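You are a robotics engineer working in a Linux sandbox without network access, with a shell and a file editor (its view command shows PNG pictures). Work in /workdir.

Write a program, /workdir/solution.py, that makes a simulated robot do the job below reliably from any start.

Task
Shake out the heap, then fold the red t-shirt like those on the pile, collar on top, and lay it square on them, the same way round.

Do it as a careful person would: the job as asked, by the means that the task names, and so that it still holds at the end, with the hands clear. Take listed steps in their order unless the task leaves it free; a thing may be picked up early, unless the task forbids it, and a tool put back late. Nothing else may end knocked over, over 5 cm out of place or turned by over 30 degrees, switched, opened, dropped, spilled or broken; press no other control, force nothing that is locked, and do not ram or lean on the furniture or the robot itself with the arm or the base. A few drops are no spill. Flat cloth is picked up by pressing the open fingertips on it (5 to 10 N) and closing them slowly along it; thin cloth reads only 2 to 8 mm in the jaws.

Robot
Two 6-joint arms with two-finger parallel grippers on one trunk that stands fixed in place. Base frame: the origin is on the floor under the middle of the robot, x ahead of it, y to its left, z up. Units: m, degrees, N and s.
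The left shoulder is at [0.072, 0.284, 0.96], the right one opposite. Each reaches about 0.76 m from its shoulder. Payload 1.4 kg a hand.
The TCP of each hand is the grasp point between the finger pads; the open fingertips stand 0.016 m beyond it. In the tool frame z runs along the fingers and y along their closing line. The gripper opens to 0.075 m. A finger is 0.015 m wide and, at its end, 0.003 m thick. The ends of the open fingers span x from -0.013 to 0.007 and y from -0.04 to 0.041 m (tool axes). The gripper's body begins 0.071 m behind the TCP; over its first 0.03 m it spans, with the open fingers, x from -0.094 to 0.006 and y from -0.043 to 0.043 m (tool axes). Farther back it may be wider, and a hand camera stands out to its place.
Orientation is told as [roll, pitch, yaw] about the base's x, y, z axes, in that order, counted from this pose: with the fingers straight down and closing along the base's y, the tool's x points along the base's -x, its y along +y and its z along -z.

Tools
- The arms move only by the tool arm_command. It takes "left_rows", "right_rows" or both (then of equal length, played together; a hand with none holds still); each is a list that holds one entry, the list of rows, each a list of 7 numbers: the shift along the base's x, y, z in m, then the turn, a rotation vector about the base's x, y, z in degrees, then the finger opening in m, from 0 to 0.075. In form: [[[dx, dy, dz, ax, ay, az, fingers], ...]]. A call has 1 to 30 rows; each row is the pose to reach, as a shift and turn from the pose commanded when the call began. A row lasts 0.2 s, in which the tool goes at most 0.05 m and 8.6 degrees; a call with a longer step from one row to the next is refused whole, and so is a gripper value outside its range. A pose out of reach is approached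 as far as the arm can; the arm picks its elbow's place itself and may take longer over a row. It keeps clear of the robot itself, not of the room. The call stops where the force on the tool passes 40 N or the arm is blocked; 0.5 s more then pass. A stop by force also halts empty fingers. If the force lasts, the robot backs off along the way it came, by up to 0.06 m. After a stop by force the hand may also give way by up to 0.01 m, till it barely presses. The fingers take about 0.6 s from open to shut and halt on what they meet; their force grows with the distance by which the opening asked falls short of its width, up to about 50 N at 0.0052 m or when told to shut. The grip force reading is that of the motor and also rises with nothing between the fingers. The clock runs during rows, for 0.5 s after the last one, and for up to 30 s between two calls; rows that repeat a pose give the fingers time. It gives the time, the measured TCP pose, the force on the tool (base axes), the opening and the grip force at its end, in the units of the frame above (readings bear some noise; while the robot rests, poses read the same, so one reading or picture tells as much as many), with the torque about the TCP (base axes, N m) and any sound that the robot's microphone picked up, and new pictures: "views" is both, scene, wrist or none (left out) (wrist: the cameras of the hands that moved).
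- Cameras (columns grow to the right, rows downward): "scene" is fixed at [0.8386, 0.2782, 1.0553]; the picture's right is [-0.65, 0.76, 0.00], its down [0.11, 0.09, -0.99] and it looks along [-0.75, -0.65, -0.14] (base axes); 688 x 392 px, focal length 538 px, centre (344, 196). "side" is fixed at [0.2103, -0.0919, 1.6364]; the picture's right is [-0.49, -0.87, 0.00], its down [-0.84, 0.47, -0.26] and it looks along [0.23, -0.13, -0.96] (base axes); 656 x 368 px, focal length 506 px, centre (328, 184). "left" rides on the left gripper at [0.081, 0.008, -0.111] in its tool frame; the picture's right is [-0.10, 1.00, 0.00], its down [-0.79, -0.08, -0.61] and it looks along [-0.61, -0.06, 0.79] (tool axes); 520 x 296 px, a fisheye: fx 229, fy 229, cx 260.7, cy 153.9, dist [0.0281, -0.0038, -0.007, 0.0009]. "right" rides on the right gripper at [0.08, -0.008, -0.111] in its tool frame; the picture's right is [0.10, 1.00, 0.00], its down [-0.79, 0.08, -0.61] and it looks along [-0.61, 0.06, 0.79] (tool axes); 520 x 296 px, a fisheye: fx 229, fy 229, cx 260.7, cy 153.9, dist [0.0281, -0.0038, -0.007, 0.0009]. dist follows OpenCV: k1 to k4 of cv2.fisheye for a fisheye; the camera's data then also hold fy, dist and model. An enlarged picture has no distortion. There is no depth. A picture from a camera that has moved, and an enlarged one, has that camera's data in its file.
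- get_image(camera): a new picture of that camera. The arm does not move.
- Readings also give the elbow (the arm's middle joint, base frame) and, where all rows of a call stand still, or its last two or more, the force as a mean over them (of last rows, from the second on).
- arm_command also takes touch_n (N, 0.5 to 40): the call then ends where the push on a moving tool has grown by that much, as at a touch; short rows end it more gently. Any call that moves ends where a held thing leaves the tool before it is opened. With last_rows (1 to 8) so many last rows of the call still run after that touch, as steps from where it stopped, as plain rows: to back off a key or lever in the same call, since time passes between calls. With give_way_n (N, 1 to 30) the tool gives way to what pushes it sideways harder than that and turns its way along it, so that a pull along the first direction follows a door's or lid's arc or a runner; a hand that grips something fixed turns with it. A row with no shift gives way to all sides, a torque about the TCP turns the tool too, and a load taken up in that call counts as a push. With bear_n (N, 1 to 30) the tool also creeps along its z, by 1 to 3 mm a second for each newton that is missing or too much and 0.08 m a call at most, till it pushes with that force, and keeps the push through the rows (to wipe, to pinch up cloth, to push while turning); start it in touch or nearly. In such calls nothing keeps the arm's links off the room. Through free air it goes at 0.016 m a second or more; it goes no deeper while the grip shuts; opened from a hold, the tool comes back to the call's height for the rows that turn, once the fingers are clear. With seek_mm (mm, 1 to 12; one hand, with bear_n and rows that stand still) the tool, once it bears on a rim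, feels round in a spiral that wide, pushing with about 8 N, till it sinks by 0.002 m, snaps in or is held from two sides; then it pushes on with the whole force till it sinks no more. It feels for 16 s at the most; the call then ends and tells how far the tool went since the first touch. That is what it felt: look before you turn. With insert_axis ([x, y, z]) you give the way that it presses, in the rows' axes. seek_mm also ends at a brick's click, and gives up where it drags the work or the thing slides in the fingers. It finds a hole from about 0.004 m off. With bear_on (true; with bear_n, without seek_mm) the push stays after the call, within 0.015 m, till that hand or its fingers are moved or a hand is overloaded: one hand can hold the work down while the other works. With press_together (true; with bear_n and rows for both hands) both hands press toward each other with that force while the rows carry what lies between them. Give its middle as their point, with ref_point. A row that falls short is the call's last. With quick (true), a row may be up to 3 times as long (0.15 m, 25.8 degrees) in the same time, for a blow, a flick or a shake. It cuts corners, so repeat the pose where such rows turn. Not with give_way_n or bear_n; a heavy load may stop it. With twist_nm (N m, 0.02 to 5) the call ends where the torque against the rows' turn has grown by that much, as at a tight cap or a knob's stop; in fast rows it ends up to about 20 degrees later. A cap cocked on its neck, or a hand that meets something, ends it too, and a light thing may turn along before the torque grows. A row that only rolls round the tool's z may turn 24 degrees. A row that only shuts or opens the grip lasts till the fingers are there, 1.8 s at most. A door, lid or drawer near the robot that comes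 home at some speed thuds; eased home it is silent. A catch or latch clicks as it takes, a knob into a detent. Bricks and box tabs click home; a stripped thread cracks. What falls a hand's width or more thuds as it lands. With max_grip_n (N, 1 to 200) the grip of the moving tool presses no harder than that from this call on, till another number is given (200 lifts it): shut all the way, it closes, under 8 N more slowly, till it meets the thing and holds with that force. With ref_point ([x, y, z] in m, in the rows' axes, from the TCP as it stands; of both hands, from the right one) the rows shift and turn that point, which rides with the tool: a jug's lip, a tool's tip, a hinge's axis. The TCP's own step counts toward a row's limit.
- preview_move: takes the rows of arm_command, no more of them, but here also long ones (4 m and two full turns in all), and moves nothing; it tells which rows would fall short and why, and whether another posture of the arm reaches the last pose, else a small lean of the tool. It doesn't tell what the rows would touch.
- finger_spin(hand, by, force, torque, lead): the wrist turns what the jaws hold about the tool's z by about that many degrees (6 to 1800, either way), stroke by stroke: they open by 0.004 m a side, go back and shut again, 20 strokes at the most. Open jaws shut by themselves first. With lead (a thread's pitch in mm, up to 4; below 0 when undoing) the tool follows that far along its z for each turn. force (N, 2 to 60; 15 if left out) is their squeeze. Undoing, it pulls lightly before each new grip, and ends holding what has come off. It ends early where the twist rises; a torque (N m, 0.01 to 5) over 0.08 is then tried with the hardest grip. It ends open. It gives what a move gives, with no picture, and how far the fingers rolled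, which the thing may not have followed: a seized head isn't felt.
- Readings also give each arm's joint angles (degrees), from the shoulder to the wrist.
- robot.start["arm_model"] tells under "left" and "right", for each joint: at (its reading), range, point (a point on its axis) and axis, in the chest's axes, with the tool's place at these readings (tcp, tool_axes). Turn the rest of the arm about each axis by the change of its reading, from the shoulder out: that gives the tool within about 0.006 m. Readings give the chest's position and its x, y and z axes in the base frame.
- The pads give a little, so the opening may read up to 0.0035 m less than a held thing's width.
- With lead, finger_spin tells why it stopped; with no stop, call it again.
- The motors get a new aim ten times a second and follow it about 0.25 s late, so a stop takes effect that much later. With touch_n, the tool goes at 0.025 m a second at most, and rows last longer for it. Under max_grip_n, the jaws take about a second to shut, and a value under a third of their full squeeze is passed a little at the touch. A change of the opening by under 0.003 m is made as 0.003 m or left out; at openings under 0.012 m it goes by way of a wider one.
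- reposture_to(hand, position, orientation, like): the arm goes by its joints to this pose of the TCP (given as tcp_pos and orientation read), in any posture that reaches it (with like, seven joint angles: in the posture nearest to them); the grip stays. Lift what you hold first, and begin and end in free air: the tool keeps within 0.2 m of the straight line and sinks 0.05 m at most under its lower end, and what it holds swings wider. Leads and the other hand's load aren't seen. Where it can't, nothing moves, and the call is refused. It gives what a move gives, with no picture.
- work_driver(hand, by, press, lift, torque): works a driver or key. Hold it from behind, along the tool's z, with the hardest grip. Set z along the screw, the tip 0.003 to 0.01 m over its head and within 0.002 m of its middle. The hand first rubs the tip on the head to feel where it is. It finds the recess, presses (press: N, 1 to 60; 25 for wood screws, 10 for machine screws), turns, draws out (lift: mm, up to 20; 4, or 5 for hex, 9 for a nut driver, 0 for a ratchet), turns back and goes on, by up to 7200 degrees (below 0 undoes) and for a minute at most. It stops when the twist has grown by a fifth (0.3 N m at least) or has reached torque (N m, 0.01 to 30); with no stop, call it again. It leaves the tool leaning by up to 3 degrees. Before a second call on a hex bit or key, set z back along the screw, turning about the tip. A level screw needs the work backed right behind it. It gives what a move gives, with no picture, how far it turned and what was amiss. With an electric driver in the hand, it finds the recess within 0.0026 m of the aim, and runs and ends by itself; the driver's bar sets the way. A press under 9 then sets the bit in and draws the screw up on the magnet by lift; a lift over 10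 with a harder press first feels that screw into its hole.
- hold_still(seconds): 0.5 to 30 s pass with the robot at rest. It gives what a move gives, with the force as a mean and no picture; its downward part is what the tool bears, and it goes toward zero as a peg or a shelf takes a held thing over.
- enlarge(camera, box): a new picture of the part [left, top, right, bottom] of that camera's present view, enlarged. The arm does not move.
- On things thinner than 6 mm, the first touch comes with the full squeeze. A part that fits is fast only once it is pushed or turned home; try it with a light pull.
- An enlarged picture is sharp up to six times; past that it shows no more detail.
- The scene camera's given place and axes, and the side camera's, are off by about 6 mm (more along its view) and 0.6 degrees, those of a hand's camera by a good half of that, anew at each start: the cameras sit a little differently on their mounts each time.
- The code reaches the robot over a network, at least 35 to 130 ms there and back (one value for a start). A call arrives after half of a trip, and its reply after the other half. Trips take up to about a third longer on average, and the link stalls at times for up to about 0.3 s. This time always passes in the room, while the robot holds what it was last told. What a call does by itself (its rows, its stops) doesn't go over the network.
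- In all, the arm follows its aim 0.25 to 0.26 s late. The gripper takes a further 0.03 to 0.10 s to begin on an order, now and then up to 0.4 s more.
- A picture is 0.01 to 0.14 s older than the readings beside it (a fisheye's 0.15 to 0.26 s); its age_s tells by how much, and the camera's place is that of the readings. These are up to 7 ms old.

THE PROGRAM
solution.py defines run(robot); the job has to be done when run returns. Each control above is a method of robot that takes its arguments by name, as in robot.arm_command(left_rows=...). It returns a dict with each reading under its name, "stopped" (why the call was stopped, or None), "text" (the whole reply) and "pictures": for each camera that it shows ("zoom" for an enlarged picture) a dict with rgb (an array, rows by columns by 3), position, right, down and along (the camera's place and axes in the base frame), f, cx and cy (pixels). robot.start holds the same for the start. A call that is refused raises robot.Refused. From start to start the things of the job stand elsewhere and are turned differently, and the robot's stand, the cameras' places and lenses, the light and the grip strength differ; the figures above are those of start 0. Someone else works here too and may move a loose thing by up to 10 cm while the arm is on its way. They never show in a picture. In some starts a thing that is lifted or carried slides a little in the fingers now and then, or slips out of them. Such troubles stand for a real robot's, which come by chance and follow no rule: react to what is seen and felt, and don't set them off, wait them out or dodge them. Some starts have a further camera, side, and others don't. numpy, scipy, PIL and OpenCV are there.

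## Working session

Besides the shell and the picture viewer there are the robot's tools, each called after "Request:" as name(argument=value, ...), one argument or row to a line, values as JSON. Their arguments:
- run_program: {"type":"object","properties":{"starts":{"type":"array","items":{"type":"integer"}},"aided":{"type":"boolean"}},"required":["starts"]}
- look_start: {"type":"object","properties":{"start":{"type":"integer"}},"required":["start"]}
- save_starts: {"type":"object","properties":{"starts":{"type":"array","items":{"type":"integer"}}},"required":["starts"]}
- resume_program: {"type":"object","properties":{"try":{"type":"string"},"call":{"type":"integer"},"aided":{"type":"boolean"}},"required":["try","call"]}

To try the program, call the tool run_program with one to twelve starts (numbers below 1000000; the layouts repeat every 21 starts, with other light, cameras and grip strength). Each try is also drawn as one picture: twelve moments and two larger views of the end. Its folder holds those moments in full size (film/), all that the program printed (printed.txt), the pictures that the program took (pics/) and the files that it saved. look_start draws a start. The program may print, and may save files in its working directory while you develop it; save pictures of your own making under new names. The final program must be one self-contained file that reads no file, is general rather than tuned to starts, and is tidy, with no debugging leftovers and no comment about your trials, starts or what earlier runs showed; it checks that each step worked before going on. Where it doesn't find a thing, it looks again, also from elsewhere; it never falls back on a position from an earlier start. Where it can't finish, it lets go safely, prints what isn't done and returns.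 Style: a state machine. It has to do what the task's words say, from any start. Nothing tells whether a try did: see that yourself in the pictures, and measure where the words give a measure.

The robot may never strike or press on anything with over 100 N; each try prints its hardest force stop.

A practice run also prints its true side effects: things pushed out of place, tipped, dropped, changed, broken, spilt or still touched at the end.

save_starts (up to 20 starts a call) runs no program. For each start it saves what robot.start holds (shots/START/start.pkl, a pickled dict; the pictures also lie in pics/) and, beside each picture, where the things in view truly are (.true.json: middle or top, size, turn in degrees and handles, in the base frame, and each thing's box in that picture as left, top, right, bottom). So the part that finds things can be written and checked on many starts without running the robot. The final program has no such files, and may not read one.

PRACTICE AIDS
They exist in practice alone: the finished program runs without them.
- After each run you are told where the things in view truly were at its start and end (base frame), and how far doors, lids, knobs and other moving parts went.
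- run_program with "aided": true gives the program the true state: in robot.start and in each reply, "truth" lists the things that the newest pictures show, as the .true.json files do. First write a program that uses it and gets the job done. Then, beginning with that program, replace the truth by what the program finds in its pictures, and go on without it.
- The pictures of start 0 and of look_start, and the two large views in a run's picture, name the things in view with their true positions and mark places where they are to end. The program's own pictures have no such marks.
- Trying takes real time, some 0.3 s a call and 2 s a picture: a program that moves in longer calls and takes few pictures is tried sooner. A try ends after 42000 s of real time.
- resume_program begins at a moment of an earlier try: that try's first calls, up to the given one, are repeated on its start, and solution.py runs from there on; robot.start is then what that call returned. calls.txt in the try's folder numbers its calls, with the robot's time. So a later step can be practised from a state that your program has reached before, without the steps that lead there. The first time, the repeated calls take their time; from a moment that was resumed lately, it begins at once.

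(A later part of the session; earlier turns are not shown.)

```bash
cd /workdir; cat src/p5_shirt.py src/p6_moves.py
```

```text
# ------------------------------------------------------ the shirt's shape
#
# The shirt's frame lies in the middle of its hem and heads for its collar.

HALF_WIDTH, LENGTH, ARMPIT = 0.16, 0.425, 0.26
CLOTH_Z = TABLE_Z + 0.006
FOLD_LINE, PARCEL_LENGTH = 0.088, 0.215
FARTHEST_HOLD = 0.71


class Cloth:
    """The outline of the red cloth on the table."""

    def __init__(self, eyes, view):
        self.eyes, self.view = eyes, view
        self.top = top = eyes.top(view, CLOTH_Z)
        self.outline, self.area = top.outline(top.coloured(*RED))
        mask = np.zeros(top.clear.shape, np.uint8)
        if self.area:
            cv2.fillPoly(mask, [np.round((self.outline - top.origin) / top.cell)[:, ::-1].astype(np.int32)], 1)
        self.points = top.points[mask > 0]
        self.middle = self.points.mean(0) if self.area else None
        inner, outer = (cv2.distanceTransform(m, cv2.DIST_L2, 5) for m in (mask, 1 - mask))
        self._depth = (inner - outer) * top.cell

    def depth(self, points):
        """How far inside the outline the points lie; negative outside."""
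        return self.top.value(self._depth + 1, points) - 1

    def offset(self, reply, hand, point):
        """How far the cloth round this point lies from where it was seen from afar, if the hand sees it from above."""
        (x, y), view = point[:2], self.eyes.view(reply, hand)
        if unit(view.position - point)[2] < 0.73:
            return np.zeros(2)
        close = self.eyes.top(view, CLOTH_Z, (x - 0.05, x + 0.05, y - 0.05, y + 0.05))
        red, distance = close.coloured(*RED) > 0, np.linalg.norm(close.points - (x, y), axis=-1)
        known = close.clear & (distance < 0.05) & (red | (close.rgb.max(2) > 0.35))
        if known.sum() < 300:
            return np.zeros(2)
        shifts = np.mgrid[-0.036:0.037:0.002, -0.036:0.037:0.002].reshape(2, -1).T
        depth = self.depth(close.points[known] - shifts[:, None])
        wrong = np.clip(np.where(red[known], -depth, depth) / 0.004 + 0.5, 0, 1)
        misfit = np.average(wrong, 1, np.exp(-(distance[known] / 0.04) ** 2))
        best = (misfit + 50 * (shifts ** 2).sum(1)).argmin()
        if misfit[best] > 0.15 or abs(shifts[best]).max() > 0.035:
            raise Trouble('the shirt is not where it was seen')
        return shifts[best]

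    def tip(self, direction, near=None, within=0.06):
        """The outline's outermost point in this direction, if so wished of those near a point."""
        ahead = self.outline @ towards(direction)
        if near is not None:
            ahead = ahead - 2 * np.maximum(np.linalg.norm(self.outline - near, axis=1) - within, 0)
        return self.outline[ahead.argmax()]

    def inside(self, tip, inset):
        """The point that lies this far into the cloth from a tip."""
        return tip + inset * unit(self.points[np.linalg.norm(self.points - tip, axis=1) < 0.035].mean(0) - tip)

    def tips(self):
        return np.unique([self.tip(direction) for direction in range(0, 360, 10)], axis=0)

    def far_ends(self):
        """Pairs of tips, each with the left one first; those that lie farthest apart come first."""
        tips = sorted(self.tips(), key=lambda tip: tip[1])
        return sorted(((a, b) for i, a in enumerate(tips) for b in tips[:i]), key=lambda ends: -np.linalg.norm(ends[0] - ends[1]))

    def hem(self):
        """The two tips most like the ends of a hem on the near side, and how like (0 to 1)."""
        best = None, 0.
        for a, b in self.far_ends():
            up = unit(turned(b - a, 90))
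            if 1.45 * HALF_WIDTH < np.linalg.norm(b - a) < 2.15 * HALF_WIDTH and abs(heading(up)) < 30 and up @ (self.middle - a) > 0:
                edges = np.vstack([np.linspace(a, b, 20), np.linspace(a, a + 0.12 * up, 10), np.linspace(b, b + 0.12 * up, 10)])
                likeness = np.exp(-(self.depth(edges) / 0.018) ** 2).mean()
                best = max(best, ((a, b), likeness), key=lambda pair: pair[1])
        return best

    def sleeve_tips(self):
        """The outermost points, left and right, of the far half, as far as the hands reach it."""
        x = self.outline[:, 0]
        points = self.outline[(x >= min(self.middle[0], 0.6)) & (x < 0.67)]
        return [points[(points @ towards(70 * s)).argmax()] for s in (1, -1)] if len(points) else self.far_ends()[0]

    def sleeve_tips_askew(self):
        """After it hung by a sleeve and a corner of the hem: that sleeve, which is the end farther from the other sleeve, and the other."""
        ends, nearest = self.far_ends()[0], self.tip(180)
        return sorted([nearest, max(ends, key=lambda end: np.linalg.norm(end - nearest))], key=lambda tip: -tip[1])

    def body(self, guess, half):
        """The frame and half width that fit the hem and the sides below the sleeves."""
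        points = self.outline[guess.local(self.outline)[:, 0] < ARMPIT - 0.04]
        if len(points) < 50:
            raise Trouble('the shirt is not where it was laid')

        def errors(x):
            u, v = Frame(*x[:3]).local(points).T
            return np.maximum(-u, abs(v) - x[3])

        x = least_squares(errors, [*guess.place, half], loss='cauchy', f_scale=0.004, x_scale=[1, 1, 300, 1]).x
        return Frame(*x[:3]), x[3]

    def follow(self, frame, side):
        """The shirt's frame again, by the hem, the collar and the side that is still spread out."""
        u, v = frame.local(self.outline).T
        hem, edge = (u < 0.03) & (abs(v) < 0.06), (u > 0.06) & (u < ARMPIT - 0.04) & (side * v > FOLD_LINE + 0.03)
        if min(hem.sum(), edge.sum()) < 10:
            return frame
        slope, offset = np.polyfit(u[edge], v[edge], 1)
        return frame.moved([np.median(u[hem]), offset - side * HALF_WIDTH], np.degrees(slope))

    def neck(self, frame):
        """The middle of the collar's edge, between its two tips, as a frame that heads like the shirt's."""
        ends = [self.tip(frame.angle + 15 * s, frame.world([LENGTH + 0.01, 0.052 * s]), 0.03) for s in (1, -1)]
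        return Frame(*np.mean(ends, 0), frame.angle).moved([-0.012, 0])

    def extent(self, frame, side, low, high):
        """How far the cloth reaches to this side (1 left, -1 right) between two levels above the hem."""
        u, v = frame.local(self.outline).T
        return np.max(side * v[(u > low) & (u < high)], initial=-1.)

    def sleeve_hold(self, frame, side):
        """Where to take a sleeve, in the shirt's frame and mirrored to its left."""
        u, v = frame.local(self.points).T
        sleeve = (u > ARMPIT - 0.04) & (u < max(FARTHEST_HOLD - frame.origin[0], ARMPIT + 0.03))
        outer = sleeve & (side * v > (side * v[sleeve]).max() - 0.03)
        return np.array([u[outer].mean(), side * v[outer].mean()])

    def hem_corner(self, frame, side):
        """Where the hem and a side meet, in the shirt's frame and mirrored to its left."""
        u, v = frame.local(self.outline).T
        v = side * v
        close = (u < 0.1) & (v > HALF_WIDTH - 0.06)
        if close.sum() < 20:
            raise Trouble('a corner of the hem is not to be seen')
        return np.array([np.percentile(u[close], 10), np.percentile(v[close & (u < u[close].min() + 0.05)], 85)])

    def flaw_of_side(self, frame, side):
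        """What keeps this side from lying spread out, or None."""
        if self.extent(frame, side, ARMPIT - 0.03, LENGTH) < HALF_WIDTH - 0.012:
            return 'a sleeve is turned in'
        if self.depth(frame.world([LENGTH - 0.05, side * 0.11])) < 0:
            return 'a shoulder is turned in'
        edge = frame.world([(u, side * HALF_WIDTH) for u in np.arange(0.04, 0.21, 0.02)])
        if self.depth(edge).min() < -0.02 or self.depth(frame.world([0, side * HALF_WIDTH])) < -0.035:
            return 'a side is turned in'

    def flaw_of_fold(self, frame, side):
        """What is wrong with this side, which has been turned over, or None."""
        widths = [self.extent(frame, side, u, u + 0.06) for u in np.arange(0.02, 0.36, 0.06)]
        if max(widths) > FOLD_LINE + 0.024 or min(widths) < FOLD_LINE - 0.028:
            return 'a side is not folded straight'

    def flaw(self, frame, half):
        """What keeps the shirt from lying spread out, or None."""
        u, v = frame.local(self.neck(frame).origin)
        if half < HALF_WIDTH - 0.009 or u < LENGTH - 0.04:
            return 'it lies in creases'
        if abs(v) > 0.018:
            return 'it lies askew'
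        return self.flaw_of_side(frame, 1) or self.flaw_of_side(frame, -1)


def find_cloth(eyes, view):
    cloth = Cloth(eyes, view)
    return cloth if cloth.area > 0.008 else None


# ---------------------------------------------------------- handling cloth

ASIDE = {h: forward(h, [-10, 0, 55, 82, 90, 0]) for h in HANDS}
PINCH_Z = TABLE_Z + 0.002


def other(hand):
    return HANDS[1 - HANDS.index(hand)]


def viewpoint(point):
    """The right hand's pose for looking down on this point, past the fingers."""
    outward = np.asarray(point) - BASE['right'][:2]
    past = np.interp(np.linalg.norm(outward), [0.235, 0.32, 0.55], [0, 20, 20])
    return forward('right', [min(heading(outward) + past, 62), 9, 33, 77, 105, -108])


def fingertips_at(hand, point, yaw=0., free=20., lean=0., room=4.):
    """A pose with the fingertips at the point, closing across `yaw` give or take `free`, and fairly upright."""
    options = [(abs(t - lean) + 30 * (d / max(free, 1)) ** 2, yaw + d, t)
               for d in np.arange(-free, free + 1, 5.) for t in range(-30, 47, 2)]
    for _, y, t in sorted(options):
        R = tool(y, t)
        p = np.asarray(point, float) - FINGERTIP * R[:, 2]
        if trunk_gap(p, R) > 0 and slack(hand, p, R) > room and slack(hand, p + 0.05 * UP, R) > 1:
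            return p, R
    raise Trouble(f'the {hand} hand cannot reach {np.round(point, 2)}')


def nearest_to(hand, point, yaw, free, lean=0.):
    """The same, but a point that is too far away is drawn in towards the shoulder."""
    inward = unit(at_height(BASE[hand] - point, 0))
    for distance in np.arange(0.004, 0.15, 0.008):
        try:
            fingertips_at(hand, point + (distance - 0.008) * inward, yaw, free, lean, room=2)
            return fingertips_at(hand, point + max(distance - 0.004, 0) * inward, yaw, free, lean, room=5)
        except Trouble:
            continue
    raise Trouble(f'the {hand} hand cannot reach {np.round(point, 2)}')


def crosswise(hand, point, axis, tilt=0., aside=20., room=4.):
    """A pose with the fingertips at the point that closes along `axis`.

    The fingers point towards the other hand, to keep the wrists apart, and forward by about `tilt`.
    """
    options = [(abs(t - tilt) + 0.7 * abs(inward - aside), t, inward) for t in range(-30, 91, 3) for inward in range(0, 66, 5)]
    for _, t, inward in sorted(options):
        R = rz(axis) @ ry(-t) @ tool(-90 * SIDE[hand], inward)
        p = np.asarray(point, float) - FINGERTIP * R[:, 2]
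        if slack(hand, p, R) > room:
            return p, R
    raise Trouble(f'the {hand} hand cannot reach {np.round(point, 2)}')


def raised(poses, height):
    return {h: (p + height * UP, R) for h, (p, R) in poses.items()}


def shifted(poses, offsets):
    return {h: (p + at_height(offsets[h], 0), R) for h, (p, R) in poses.items()}


def aim(path, cloth, poses, opening):
    """Hover over the poses for a pinch; returns how far each hand sees the cloth off its pose."""
    reply = path.fingers(opening, list(poses)).to(raised(poses, 0.05), by_joints=True).wait(2).run(views='wrist')
    return {h: np.maximum(cloth.offset(reply, h, p + FINGERTIP * R[:, 2]), [-trunk_gap(p, R), -np.inf]) for h, (p, R) in poses.items()}


def pinch(path, poses, opening=0.035, lift=0.015):
    """Press the open fingertips on the cloth, close them along it and raise it a little."""
    arms, hands = path.arms, list(poses)
    depth = {h: np.interp(np.linalg.norm((p - BASE[h])[:2]), [0.3, 0.5, 0.62], [0.008, 0.012, 0.016]) + arms.deeper[h]
             for h, (p, R) in poses.items()}
    path.fingers(opening, hands).to(raised(poses, 0.05), by_joints=True).to(raised(poses, 0.012), step=0.02)
    path.to({h: (p - depth[h] * UP, R) for h, (p, R) in poses.items()}, rows=3).by(-0.0005 * UP, hands)
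    try:
        path.run()
        path.by(0.002 * UP, hands, opening=0.014, rows=3).by(0.001 * UP, hands, opening=0.).by(0.003 * UP, hands, rows=3)
        path.to(raised(poses, lift), step=0.02).run()
    except Trouble as trouble:
        for h in hands:
            arms.deeper[h] -= 0.003 * (h in str(trouble) and 'force' in str(trouble))
        raise
    for h in hands:
        if not arms.holds(h):
            arms.deeper[h] = min(arms.deeper[h] + 0.0015, 0.004)
            raise Trouble(f'the {h} hand caught no cloth')


def let_go(path, hands=HANDS, opening=0.03):
    return path.by(0.001 * UP, hands, opening=opening).by(0.002 * UP, hands, rows=2)


def draw_back(path, hands=HANDS):
    return path.to({h: (path.at[h][0] - 0.05 * path.at[h][1][:, 2] + 0.02 * UP, path.at[h][1]) for h in hands}, step=0.03)


class Spread:
    """The shirt, held by two pinches. Each hand keeps its turn against the line between them, so that nothing twists."""

    def __init__(self, arms):
        left, right = (arms.aim[h][0] for h in HANDS)
        self.arms, self.half_span = arms, max(np.linalg.norm(left - right) / 2, 0.125)
        self.rolls = {h: wrap(heading(arms.aim[h][1][:, 1]) - heading(left - right)) for h in HANDS}

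    def at(self, x, z, lean, y=0.):
        return {h: leaning(h, [x, y + SIDE[h] * self.half_span, z], 0, lean, np.clip(self.rolls[h], -100, 100)) for h in HANDS}

    def lift(self):
        y = sum(self.arms.aim[h][0][1] for h in HANDS) / 4
        self.arms.path().to(self.at(0.43, 1.04, 45, y)).to(self.at(0.45, 1.27, 75)).run()

    def stretch(self, most):
        """Part the hands until the cloth holds them back."""
        while self.half_span < most:
            self.half_span = min(self.half_span + 0.02, most)
            reply = self.arms.path().to(self.at(0.45, 1.27, 75)).run()
            reached = (reply['left_tcp_pos'][1] - reply['right_tcp_pos'][1]) / 2
            if reached < self.half_span - 0.009:
                self.half_span = reached
                break

    def shake(self):
        path = self.arms.path()
        for x, z in 3 * [(0.53, 1.21), (0.42, 1.3)]:
            path.to(self.at(x, z, 75), step=0.149, turn=25).wait(1)
        path.to(self.at(0.45, 1.27, 75)).run(quick=True)

    def put_down(self, path):
        draw_back(let_go(path)).run()

    def lay_away(self, hem_x):
        """Let the lower edge down on the table and lay the rest out beyond it."""
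        y, far_x = max(self.half_span - 0.235, 0), max(hem_x + 0.3, 0.66)
        near_x = max(far_x - 0.39, 0.3)
        path = self.arms.path().to(self.at(near_x, 1.17, 60, y)).wait(2).to(self.at(near_x, 1.09, 50, y))
        self.put_down(path.to(self.at(far_x, TABLE_Z + 0.04, 40, y), step=0.04))

    def fling(self, hem_x):
        """Swing the hanging shirt out over the table, draw it down flat towards the robot and let go."""
        path = self.arms.path()
        path.to(self.at(0.33, 1.22, 70)).run()
        for x, z, lean in ((0.42, 1.22, 70), (0.55, 1.21, 78), (0.66, 1.17, 82), (0.67, 1.15, 82), (0.67, 1.04, 74),
                           (0.63, 0.91, 54), (0.57, 0.83, 36)):
            path.to(self.at(x, z, lean), step=0.149, turn=25)
        path.run(quick=True)
        self.draw_to(hem_x)

    def draw_to(self, hem_x):
        self.put_down(self.arms.path().to(self.at(hem_x + 0.015, TABLE_Z + 0.028, 4), step=0.035))

    def lay_crossed(self, near, far):
        """Lay the shirt down to the right, with the left hand's pinch at the far point and the right hand's at the near one."""
        def pose(hand, point, turn, lean):
            yaw = heading(point - BASE[hand]) * 0.75
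            return leaning(hand, point, yaw, lean, np.clip(self.rolls[hand] + turn - yaw, -90, 90))

        def at(y, z, turn, lean):
            line = max((far[0] - near[0]) / 2, 0.11) * towards(90 + turn)
            return {h: pose(h, at_height([far[0], y] - abs(line) * [1, 0] + SIDE[h] * line, z), turn, lean) for h in HANDS}

        path = self.arms.path().to(self.at(0.45, 1.04, 45)).to(at(-0.1, 1.19, -35, 55)).to(at(-0.18, 1.05, -55, 45))
        path.to(at(-0.15, 0.86, -65, 32)).to(at(far[1] - 0.04, TABLE_Z + 0.03, -70, 28), step=0.035)
        draw_back(let_go(path, ['left']), ['left']).to({'left': ASIDE['left']}, by_joints=True)
        path.to({'right': pose('right', at_height(near, TABLE_Z + 0.026), -70, 20)}, step=0.035)
        draw_back(let_go(path, ['right']), ['right']).run()


HEM_TILT, HEM_SPARE, SLEEVE_SPARE, ARC = 50, 0.03, 0., 0.7


def fold_side(arms, cloth, shirt, hand):
    """Turn the side next to this hand over: it takes the sleeve and the other hand the corner of the hem.

    The other hand goes first, and leans over with the cloth, which also makes room for this one.
    """
    side, helper = SIDE[hand], other(hand)
    holds = {hand: cloth.sleeve_hold(shirt, side), helper: cloth.hem_corner(shirt, side) + [0.022, -0.012]}
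    taken_up = {hand: np.interp(holds[hand][1], [0.185, 0.215], [0.012, -0.008]) + SLEEVE_SPARE, helper: HEM_SPARE}
    offsets = {h: np.zeros(2) for h in HANDS}
    upright = fingertips_at(helper, at_height(shirt.world(holds[helper] * [1, side]), PINCH_Z), shirt.angle, 20, room=8)[1]

    def at(h, angle, above=0., beyond=0.):
        (u, v), c, s = holds[h], np.cos(np.radians(angle)), np.sin(np.radians(angle))
        radius = v - FOLD_LINE - taken_up[h] / 2
        point = at_height(shirt.world([u, side * (v - radius * (1 - c) - beyond)]) + offsets[h], PINCH_Z + above + ARC * radius * s)
        if h == hand:
            return {h: nearest_to(h, point, shirt.angle, 25 if angle else 15)}
        R = from_rotvec(side * np.interp(angle, [0, 60, 180], [0, 42, HEM_TILT]) * at_height(towards(shirt.angle), 0)) @ upright
        return {h: (point - FINGERTIP * R[:, 2], R)}

    def both(*where):
        return {**at(hand, *where), **at(helper, *where)}

    waiting = {hand: leaning(hand, [0.5, side * 0.36, 0.92], 0, 15)}
    path = arms.path().fingers(0.035).to({**waiting, **at(helper, 0, 0.12)}, by_joints=True)
    offsets.update(aim(path, cloth, at(helper, 0), 0.035))
    pinch(path, at(helper, 0), lift=0.012)
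    path.to(at(helper, 60, 0.01))
    offsets.update(aim(path, cloth, at(hand, 0), 0.035))
    pinch(path, at(hand, 0), lift=0.012)
    for angle in (55, 90, 130, 165):
        path.to(both(angle, 0.01), step=0.035)
    let_go(path.to(both(180, 0.014, -0.003)), opening=0.025).to(both(180, 0.024, 0.013))
    path.to({**raised(at(hand, 180, 0.024, 0.013), 0.06), **at(helper, 180, 0.06, 0.08)}, step=0.03)
    path.to({**waiting, **at(helper, 180, 0.12, 0.15)}, by_joints=True).run()


def across(frame, u, z, half, tilt=0., aside=20.):
    """Poses for both hands on the two sides of a strip, closing along it."""
    return {h: crosswise(h, at_height(frame.world([u, SIDE[h] * half]), z), frame.angle, tilt, aside) for h in HANDS}


def fold_hem_to_collar(arms, cloth, strip, half):
    """Draw the strip nearer by its hem, then turn the hem over to the collar."""
    half, start, end = half - 0.016, 0.012, 0.385
    path = arms.path().fingers(0.035).to(across(strip, start, PINCH_Z + 0.08, half + 0.04), by_joints=True)
    offsets = aim(path, cloth, across(strip, start, PINCH_Z, half), 0.035)

    def at(u, z, tilt=0.):
        return shifted(across(strip, u, z, half, tilt), offsets)

    pinch(path, at(start, PINCH_Z))
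    strip = strip.moved([min(0.225 - strip.origin[0], 0), 0])
    path.to(at(start, 0.765), step=0.03)
    for share, z, tilt in ((0.08, 0.83, 0), (0.25, 0.89, -10), (0.5, 0.915, -20), (0.78, 0.87, -30), (0.93, 0.81, -30), (1, 0.78, -30)):
        path.to(at(start + share * (end - start), z, tilt), step=0.04)
    let_go(path).to(at(end + 0.025, 0.795, -30)).by(0.06 * UP)
    path.to({h: (path.at[h][0] + [-0.08, SIDE[h] * 0.08, 0.03], path.at[h][1]) for h in HANDS}).run()


def swing_round(arms, parcel, near_x):
    """Pinch the left end of the fold and lead it round, so that the folded shirt trails half round on the table."""
    def at(point, turn, z):
        azimuth = heading(point - BASE['right'][:2])
        for lean in range(0, 50, 2):
            R = tool(azimuth, lean, parcel.angle - 60 + turn - azimuth)
            p = at_height(point, z) - FINGERTIP * R[:, 2]
            if slack('right', p, R) > 4:
                break
        return {'right': (p, R)}

    hold, radius, first_turn = parcel.world(parcel.half * [-1, 1] + [0.018, -0.02]), 0.16, 30
    path = arms.path('right')
    pinch(path, at(hold, 0, PINCH_Z + 0.006), opening=0.05, lift=0.012)
    nearest = np.array([near_x, 0.085])
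    path.to(at(nearest, first_turn, TABLE_Z + 0.02), step=0.025)
    pivot = nearest - radius * towards(parcel.angle + 140 + first_turn)
    for turn in np.linspace(first_turn, 180 - parcel.angle, 11)[1:]:
        path.to(at(pivot + radius * towards(parcel.angle + 140 + turn), turn, TABLE_Z + 0.02), step=0.025)
    draw_back(let_go(path.wait(1), ['right']), ['right']).run()


def lay_on_pile(arms, parcel, z, pile):
    """Lift the folded shirt, which lies at height z, by its fold and lay it on the pile, the collar first and facing up."""
    def at(frame, u, height, tilt, wider=0.006):
        return across(frame, u, height, np.clip(parcel.half[1] - 0.015, 0.07, 0.08) + wider, tilt, 35)

    inward, length = 1 if abs(parcel.angle) < 90 else -1, 2 * parcel.half[0] + 0.009
    fold = parcel.moved([-parcel.half[0], 0], wrap(parcel.angle, 180) - parcel.angle)
    path = arms.path().fingers(0.05).to(at(fold, 0.016 * inward, z + 0.09, 15 * inward, 0.036), by_joints=True)
    pinch(path, at(fold, 0.016 * inward, z + 0.008, 15 * inward, 0.), opening=0.05, lift=0.02)
    for u, height in ((0.04, 0.13), (0.1, 0.23), (0.08, 0.28)):
        path.to(at(fold, u * inward, z + height, 10), step=0.04)
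    collar = pile.moved([length / 2 + 0.012, 0])
    path.to(at(collar, 0.04, PILE_TOP + length + 0.02, 10), step=0.04).wait(1)
    path.to(at(collar, 0.035, PILE_TOP + length - 0.01, 10), step=0.02).wait(2)
    for angle in (20, 40, 60, 78, 90):
        c, s = abs(np.cos(np.radians(angle))), np.sin(np.radians(angle))
        path.to(at(collar, 0.035 - (length + 0.02) * s ** 1.35, PILE_TOP + 0.018 + (length - 0.028) * c ** 1.35, 10 + angle / 4.5), step=0.03)
    let_go(path.wait(2), opening=0.035).to(at(collar, -length - 0.015, PILE_TOP + 0.05, 30), step=0.02).by(0.06 * UP)
    path.by([0, 0.12, 0.04], ['left']).run()
```

```bash
cd /workdir; cat src/p7_slide.py
```

```text
# ------------------------------------------------ sliding the tray and pile
#
# The pile lies where only the right hand reaches, and only two hands can lay the shirt neatly. So the pile is
# towed in by a fingertip on its top and, once the shirt lies on it, pushed back by two fingertips at its side.
# Either way it runs on an arc whose curvature grows with the distance between its middle and the line of force.
# Places are rows of (x, y, angle).

SHOULDER = BASE['right'][:2]
TOWED_RADIUS, PUSHED_RADIUS = 0.112, 0.095
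TOW_AREA = np.array([0.072, 0.053])
PUSH_REACH = (([20, 40, 60, 80, 94, 98], [0.675, 0.65, 0.605, 0.545, 0.51, 0]),
              ([58, 62, 80, 100, 120, 140, 160], [0, 0.59, 0.54, 0.485, 0.44, 0.405, 0.38]))
TRAY_STOPOVER = Frame(0.56, 0.07, 80)


def wall_pose(wall, above=0.):
    return at_height(wall.origin, TABLE_Z + 0.042 + above), tool(wall.angle, 46)


def tray_grip(tray, goal):
    """A hand and a place on the tray's walls that it reaches both before and after the slide, or None."""
    length, width = tray.half
    holds = [((-length + 0.045, width - 0.002), 0), ((-length + 0.025, width - 0.002), 0), ((length - 0.045, width - 0.002), 180),
             ((-length + 0.002, width - 0.045), -90), ((length - 0.002, width - 0.045), -90)]
    for hand in ('right', 'left'):
        for hold in holds:
            poses = [wall_pose(place.moved(*hold), above) for place in (tray, goal) for above in (0, 0.08)]
            if all(slack(hand, p + 0.006 * unit(BASE[hand] - p), R) > 1 and trunk_gap(p, R) > 0 for p, R in poses):
                return hand, hold


def slide_tray(arms, tray, goal):
    """Pinch the tray's wall and slide it to the goal or, if no grip allows that, to a stopover; returns where to."""
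    goal = goal if tray_grip(tray, goal) else TRAY_STOPOVER
    if not tray_grip(tray, goal):
        raise Trouble('the tray is out of reach')
    hand, hold = tray_grip(tray, goal)
    start, end = tray.moved(*hold), goal.moved(*hold)

    def at(wall, above=0.):
        return {hand: wall_pose(wall, above)}

    path = arms.path(hand).fingers(0.06).to(at(start, 0.08), by_joints=True).to(at(start), step=0.02)
    path.fingers(0.).wait(1).run(max_grip_n=15)
    if not arms.holds(hand):
        raise Trouble("the fingers missed the tray's wall")
    if hand == 'right' and np.linalg.norm(end.origin - start.origin) > 0.2:
        azimuth = 0.7 * max(heading(wall.origin - SHOULDER) for wall in (start, end))
        reach = max(np.linalg.norm(wall.origin - SHOULDER) for wall in (start, end)) - 0.04
        path.to(at(Frame(*SHOULDER + reach * towards(azimuth), azimuth + 25), 0.002), step=0.03, turn=6)
    path.to(at(end, 0.002), step=0.03, turn=6).wait(1).run()
    let_go(path, [hand], 0.04).to(at(end, 0.08), step=0.03).run(max_grip_n=200)
    return Box(*goal.place, tray.half)


def on_arc(start, end, share):
    """The place after this share of the arc from start to end."""
    turn = end[..., 2] - start[..., 2]
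    scale = share * np.sinc(share * turn / 360) / np.sinc(turn / 360)
    chord = turned(end[..., :2] - start[..., :2], (share - 1) * turn / 2) * scale[..., None]
    return start + np.concatenate([chord, share * turn[..., None]], -1)


def course_of(start, end):
    """The way that the pile's middle goes along the arc, in the pile's own axes, and its turn in radians."""
    turn = end[..., 2] - start[..., 2]
    return turned(end[..., :2] - start[..., :2], -start[..., 2] - turn / 2) / np.sinc(turn / 360)[..., None], np.radians(turn)


def tow_holds(start, end, half):
    """Where on the pile to press for each arc, and a cost that is infinite where it can't be done."""
    course, turn = course_of(start, end)
    length = np.linalg.norm(course, axis=-1) + 1e-9
    course = course / length[..., None]
    ahead = np.linspace(-0.06, 0.08, 8)[:, None]
    holds = ahead[..., None] * course + (TOWED_RADIUS ** 2 * turn / length)[..., None] * course[..., ::-1] * [1, -1]
    costs = np.where((abs(holds) < TOW_AREA).all(-1), length * (2 + 40 * np.maximum(0.03 - ahead, 0)), np.inf)
    for share in (0, 0.5, 1):
        place = on_arc(start, end, share)
        point = place[..., :2] + turned(holds, place[..., 2])
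        reach = np.linalg.norm(point - SHOULDER, axis=-1)
        costs += np.where((point[..., 0] > 0.28) & (reach < 0.675), 4 * np.maximum(reach - 0.58, 0), np.inf)
    best = costs.argmin(0), np.arange(len(turn))
    return holds[best], costs[best]


def push_holds(start, end, half):
    """For each arc: where on the pile's side to push, heading which way and with which roll of the hand; and the cost."""
    course, turn = course_of(start, end)
    face = np.round(heading(course) / 90)
    ahead, aside = (turned(course, -90 * face) + 1e-9).T
    depth, width = np.where(face % 2, half[1], half[0]), np.where(face % 2, half[0], half[1])
    line = -(PUSHED_RADIUS ** 2 * turn + depth * aside) / ahead
    offset = np.clip(line, 0.058 - width, width - 0.058)
    hold = turned(np.column_stack([-depth, offset]), 90 * face)
    slant, beside = abs(aside / ahead) / 0.45, abs(line - offset) / 0.025
    costs = np.where((slant < 1) & (beside < 1), 2 * ahead + 0.5 * slant ** 4 + 0.5 * beside ** 4, np.inf) + [[0], [0.3]]
    for share in (0, 0.5, 1):
        place = on_arc(start, end, share)
        point, direction = place[:, :2] + turned(hold, place[:, 2]), place[:, 2] + 90 * face
        across_arm = abs(wrap(direction - heading(point - SHOULDER)))
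        spare = np.array([np.interp(across_arm, *reach) for reach in PUSH_REACH]) - np.linalg.norm(point - SHOULDER, axis=-1)
        behind = point[:, 0] - (0.16 if share else 0.19) * np.cos(np.radians(direction))
        costs += np.where((spare > 0) & (behind > TRUNK_FRONT + 0.02), 5 * np.maximum(0.03 - spare, 0), np.inf)
    return np.column_stack([hold, 90 * face, 180 * costs.argmin(0)]), costs.min(0)


def plan_slide(pile, goal, tolerance, holds_for, allowed):
    """The first arc, as (hold, end), of the cheapest way to the goal; None if it is best to stay.

    Random arcs are added backwards from the goal; of the places they start at, the best in each neighbourhood is kept.
    """
    def arcs(starts, ends):
        holds, costs = holds_for(starts, ends, pile.half)
        free = allowed(on_arc(starts, ends, 0.33)) & allowed(on_arc(starts, ends, 0.67)) & allowed(ends)
        length, turn = np.linalg.norm((ends - starts)[:, :2], axis=1), abs(ends - starts)[:, 2]
        return holds, np.where(free & (length < 0.3) & (turn < 100), 1 + costs, np.inf)

    def off_goal(places):
        off = places - goal
        return ((off[..., :2] / tolerance[:2]) ** 2).sum(-1) + (wrap(off[..., 2]) / tolerance[2]) ** 2

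    random = np.random.default_rng(0)
    close = goal + random.normal(size=(1500, 3)) * tolerance * random.uniform(0, 2, (1500, 1))
    places, to_go = close, off_goal(close)
    for _ in range(5):
        parents = random.integers(len(places), size=20000)
        length = random.uniform(0.02, 0.3, len(parents))
        turn = random.uniform(-1, 1, len(parents)) * np.minimum(750 * length, 100)
        starts = places[parents] + np.column_stack([length[:, None] * towards(random.uniform(0, 360, len(parents))), turn])
        places, to_go = np.vstack([places, starts]), np.r_[to_go, to_go[parents] + arcs(starts, places[parents])[1]]
        order = np.argsort(to_go)[:np.isfinite(to_go).sum()]
        cells = np.round(places[order] / [0.02, 0.02, 10]) @ [1e6, 1e3, 1]
        keep = order[np.unique(cells, return_index=True)[1]]
        places, to_go = places[keep], to_go[keep]
    ends, to_go = np.vstack([close, places]), np.r_[off_goal(close), to_go]
    ends[:, 2] = pile.angle + wrap(ends[:, 2] - pile.angle)
    holds, costs = arcs(np.broadcast_to(pile.place, ends.shape), ends)
    best = (costs + to_go).argmin()
    return (holds[best], ends[best]) if costs[best] + to_go[best] < off_goal(pile.place) else None


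def tow(arms, hold, start, end):
    """Press on the pile at `hold` and lead it along the arc, turning the fingers with it."""
    places = [on_arc(start, end, share) for share in np.linspace(0, 1, 7)]
    points = [Frame(*place).world(hold) for place in places]
    spin = np.array([place[2] - heading(point - SHOULDER) for place, point in zip(places, points)])

    def at(i, above=None):
        outward = points[i] - SHOULDER
        depth = np.interp(np.linalg.norm(outward), [0.25, 0.33, 0.48, 0.62], [0.012, 0.018, 0.027, 0.038])
        for lean in range(10, 60, 2):
            R = tool(heading(outward), lean, np.clip(spin[i] - spin[3], -60, 60))
            p = at_height(points[i], PILE_TOP) - FINGERTIP * R[:, 2]
            if slack('right', p - depth * UP, R) > 4:
                break
        return {'right': (p + (-depth if above is None else above) * UP, R)}

    path = arms.path('right').fingers(0.)
    path.to(at(0, 0.08), by_joints=True).to(at(0, 0.012), step=0.025).to(at(0), step=0.015).wait(1)
    for i in range(1, len(points)):
        path.to(at(i), step=0.03)
    path.wait(1).to(at(-1, 0.02), step=0.02).to(at(-1, 0.08)).run()


def push(arms, hold, start, end):
    """Push the pile's lowest shirt with both open fingertips along the arc."""
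    leans = range(30, 13, -2) if hold[3] else sorted(range(18, 47, 2), key=lambda lean: abs(lean - 38))

    def at(share, back=0., above=0.):
        contact = Frame(*on_arc(start, end, share)).moved(hold[:2], hold[2])
        tips = at_height(contact.world([-back - (0.006 if hold[3] else 0.01), 0]), TABLE_Z + 0.009 + above)
        poses = [(tips - FINGERTIP * R[:, 2], R) for R in (tool(contact.angle, lean, hold[3]) for lean in leans)]
        return {'right': next((pose for pose in poses if slack('right', *pose) > 3), poses[0])}

    path = arms.path('right').fingers(0.075)
    path.to(at(0, 0.035, 0.12), by_joints=True).to(at(0, 0.035, 0.03), step=0.035).to(at(0, 0.035), step=0.015).run()
    path.to(at(0), step=0.02).run()
    for share in np.linspace(0, 1, 7)[1:]:
        path.to(at(share, -0.005 * share), step=0.025, turn=6)
        if share in (0.5, 1): path.run()
    path.to(at(1, 0.03, 0.01), step=0.025).to(at(1, 0.04, 0.12)).run()
```

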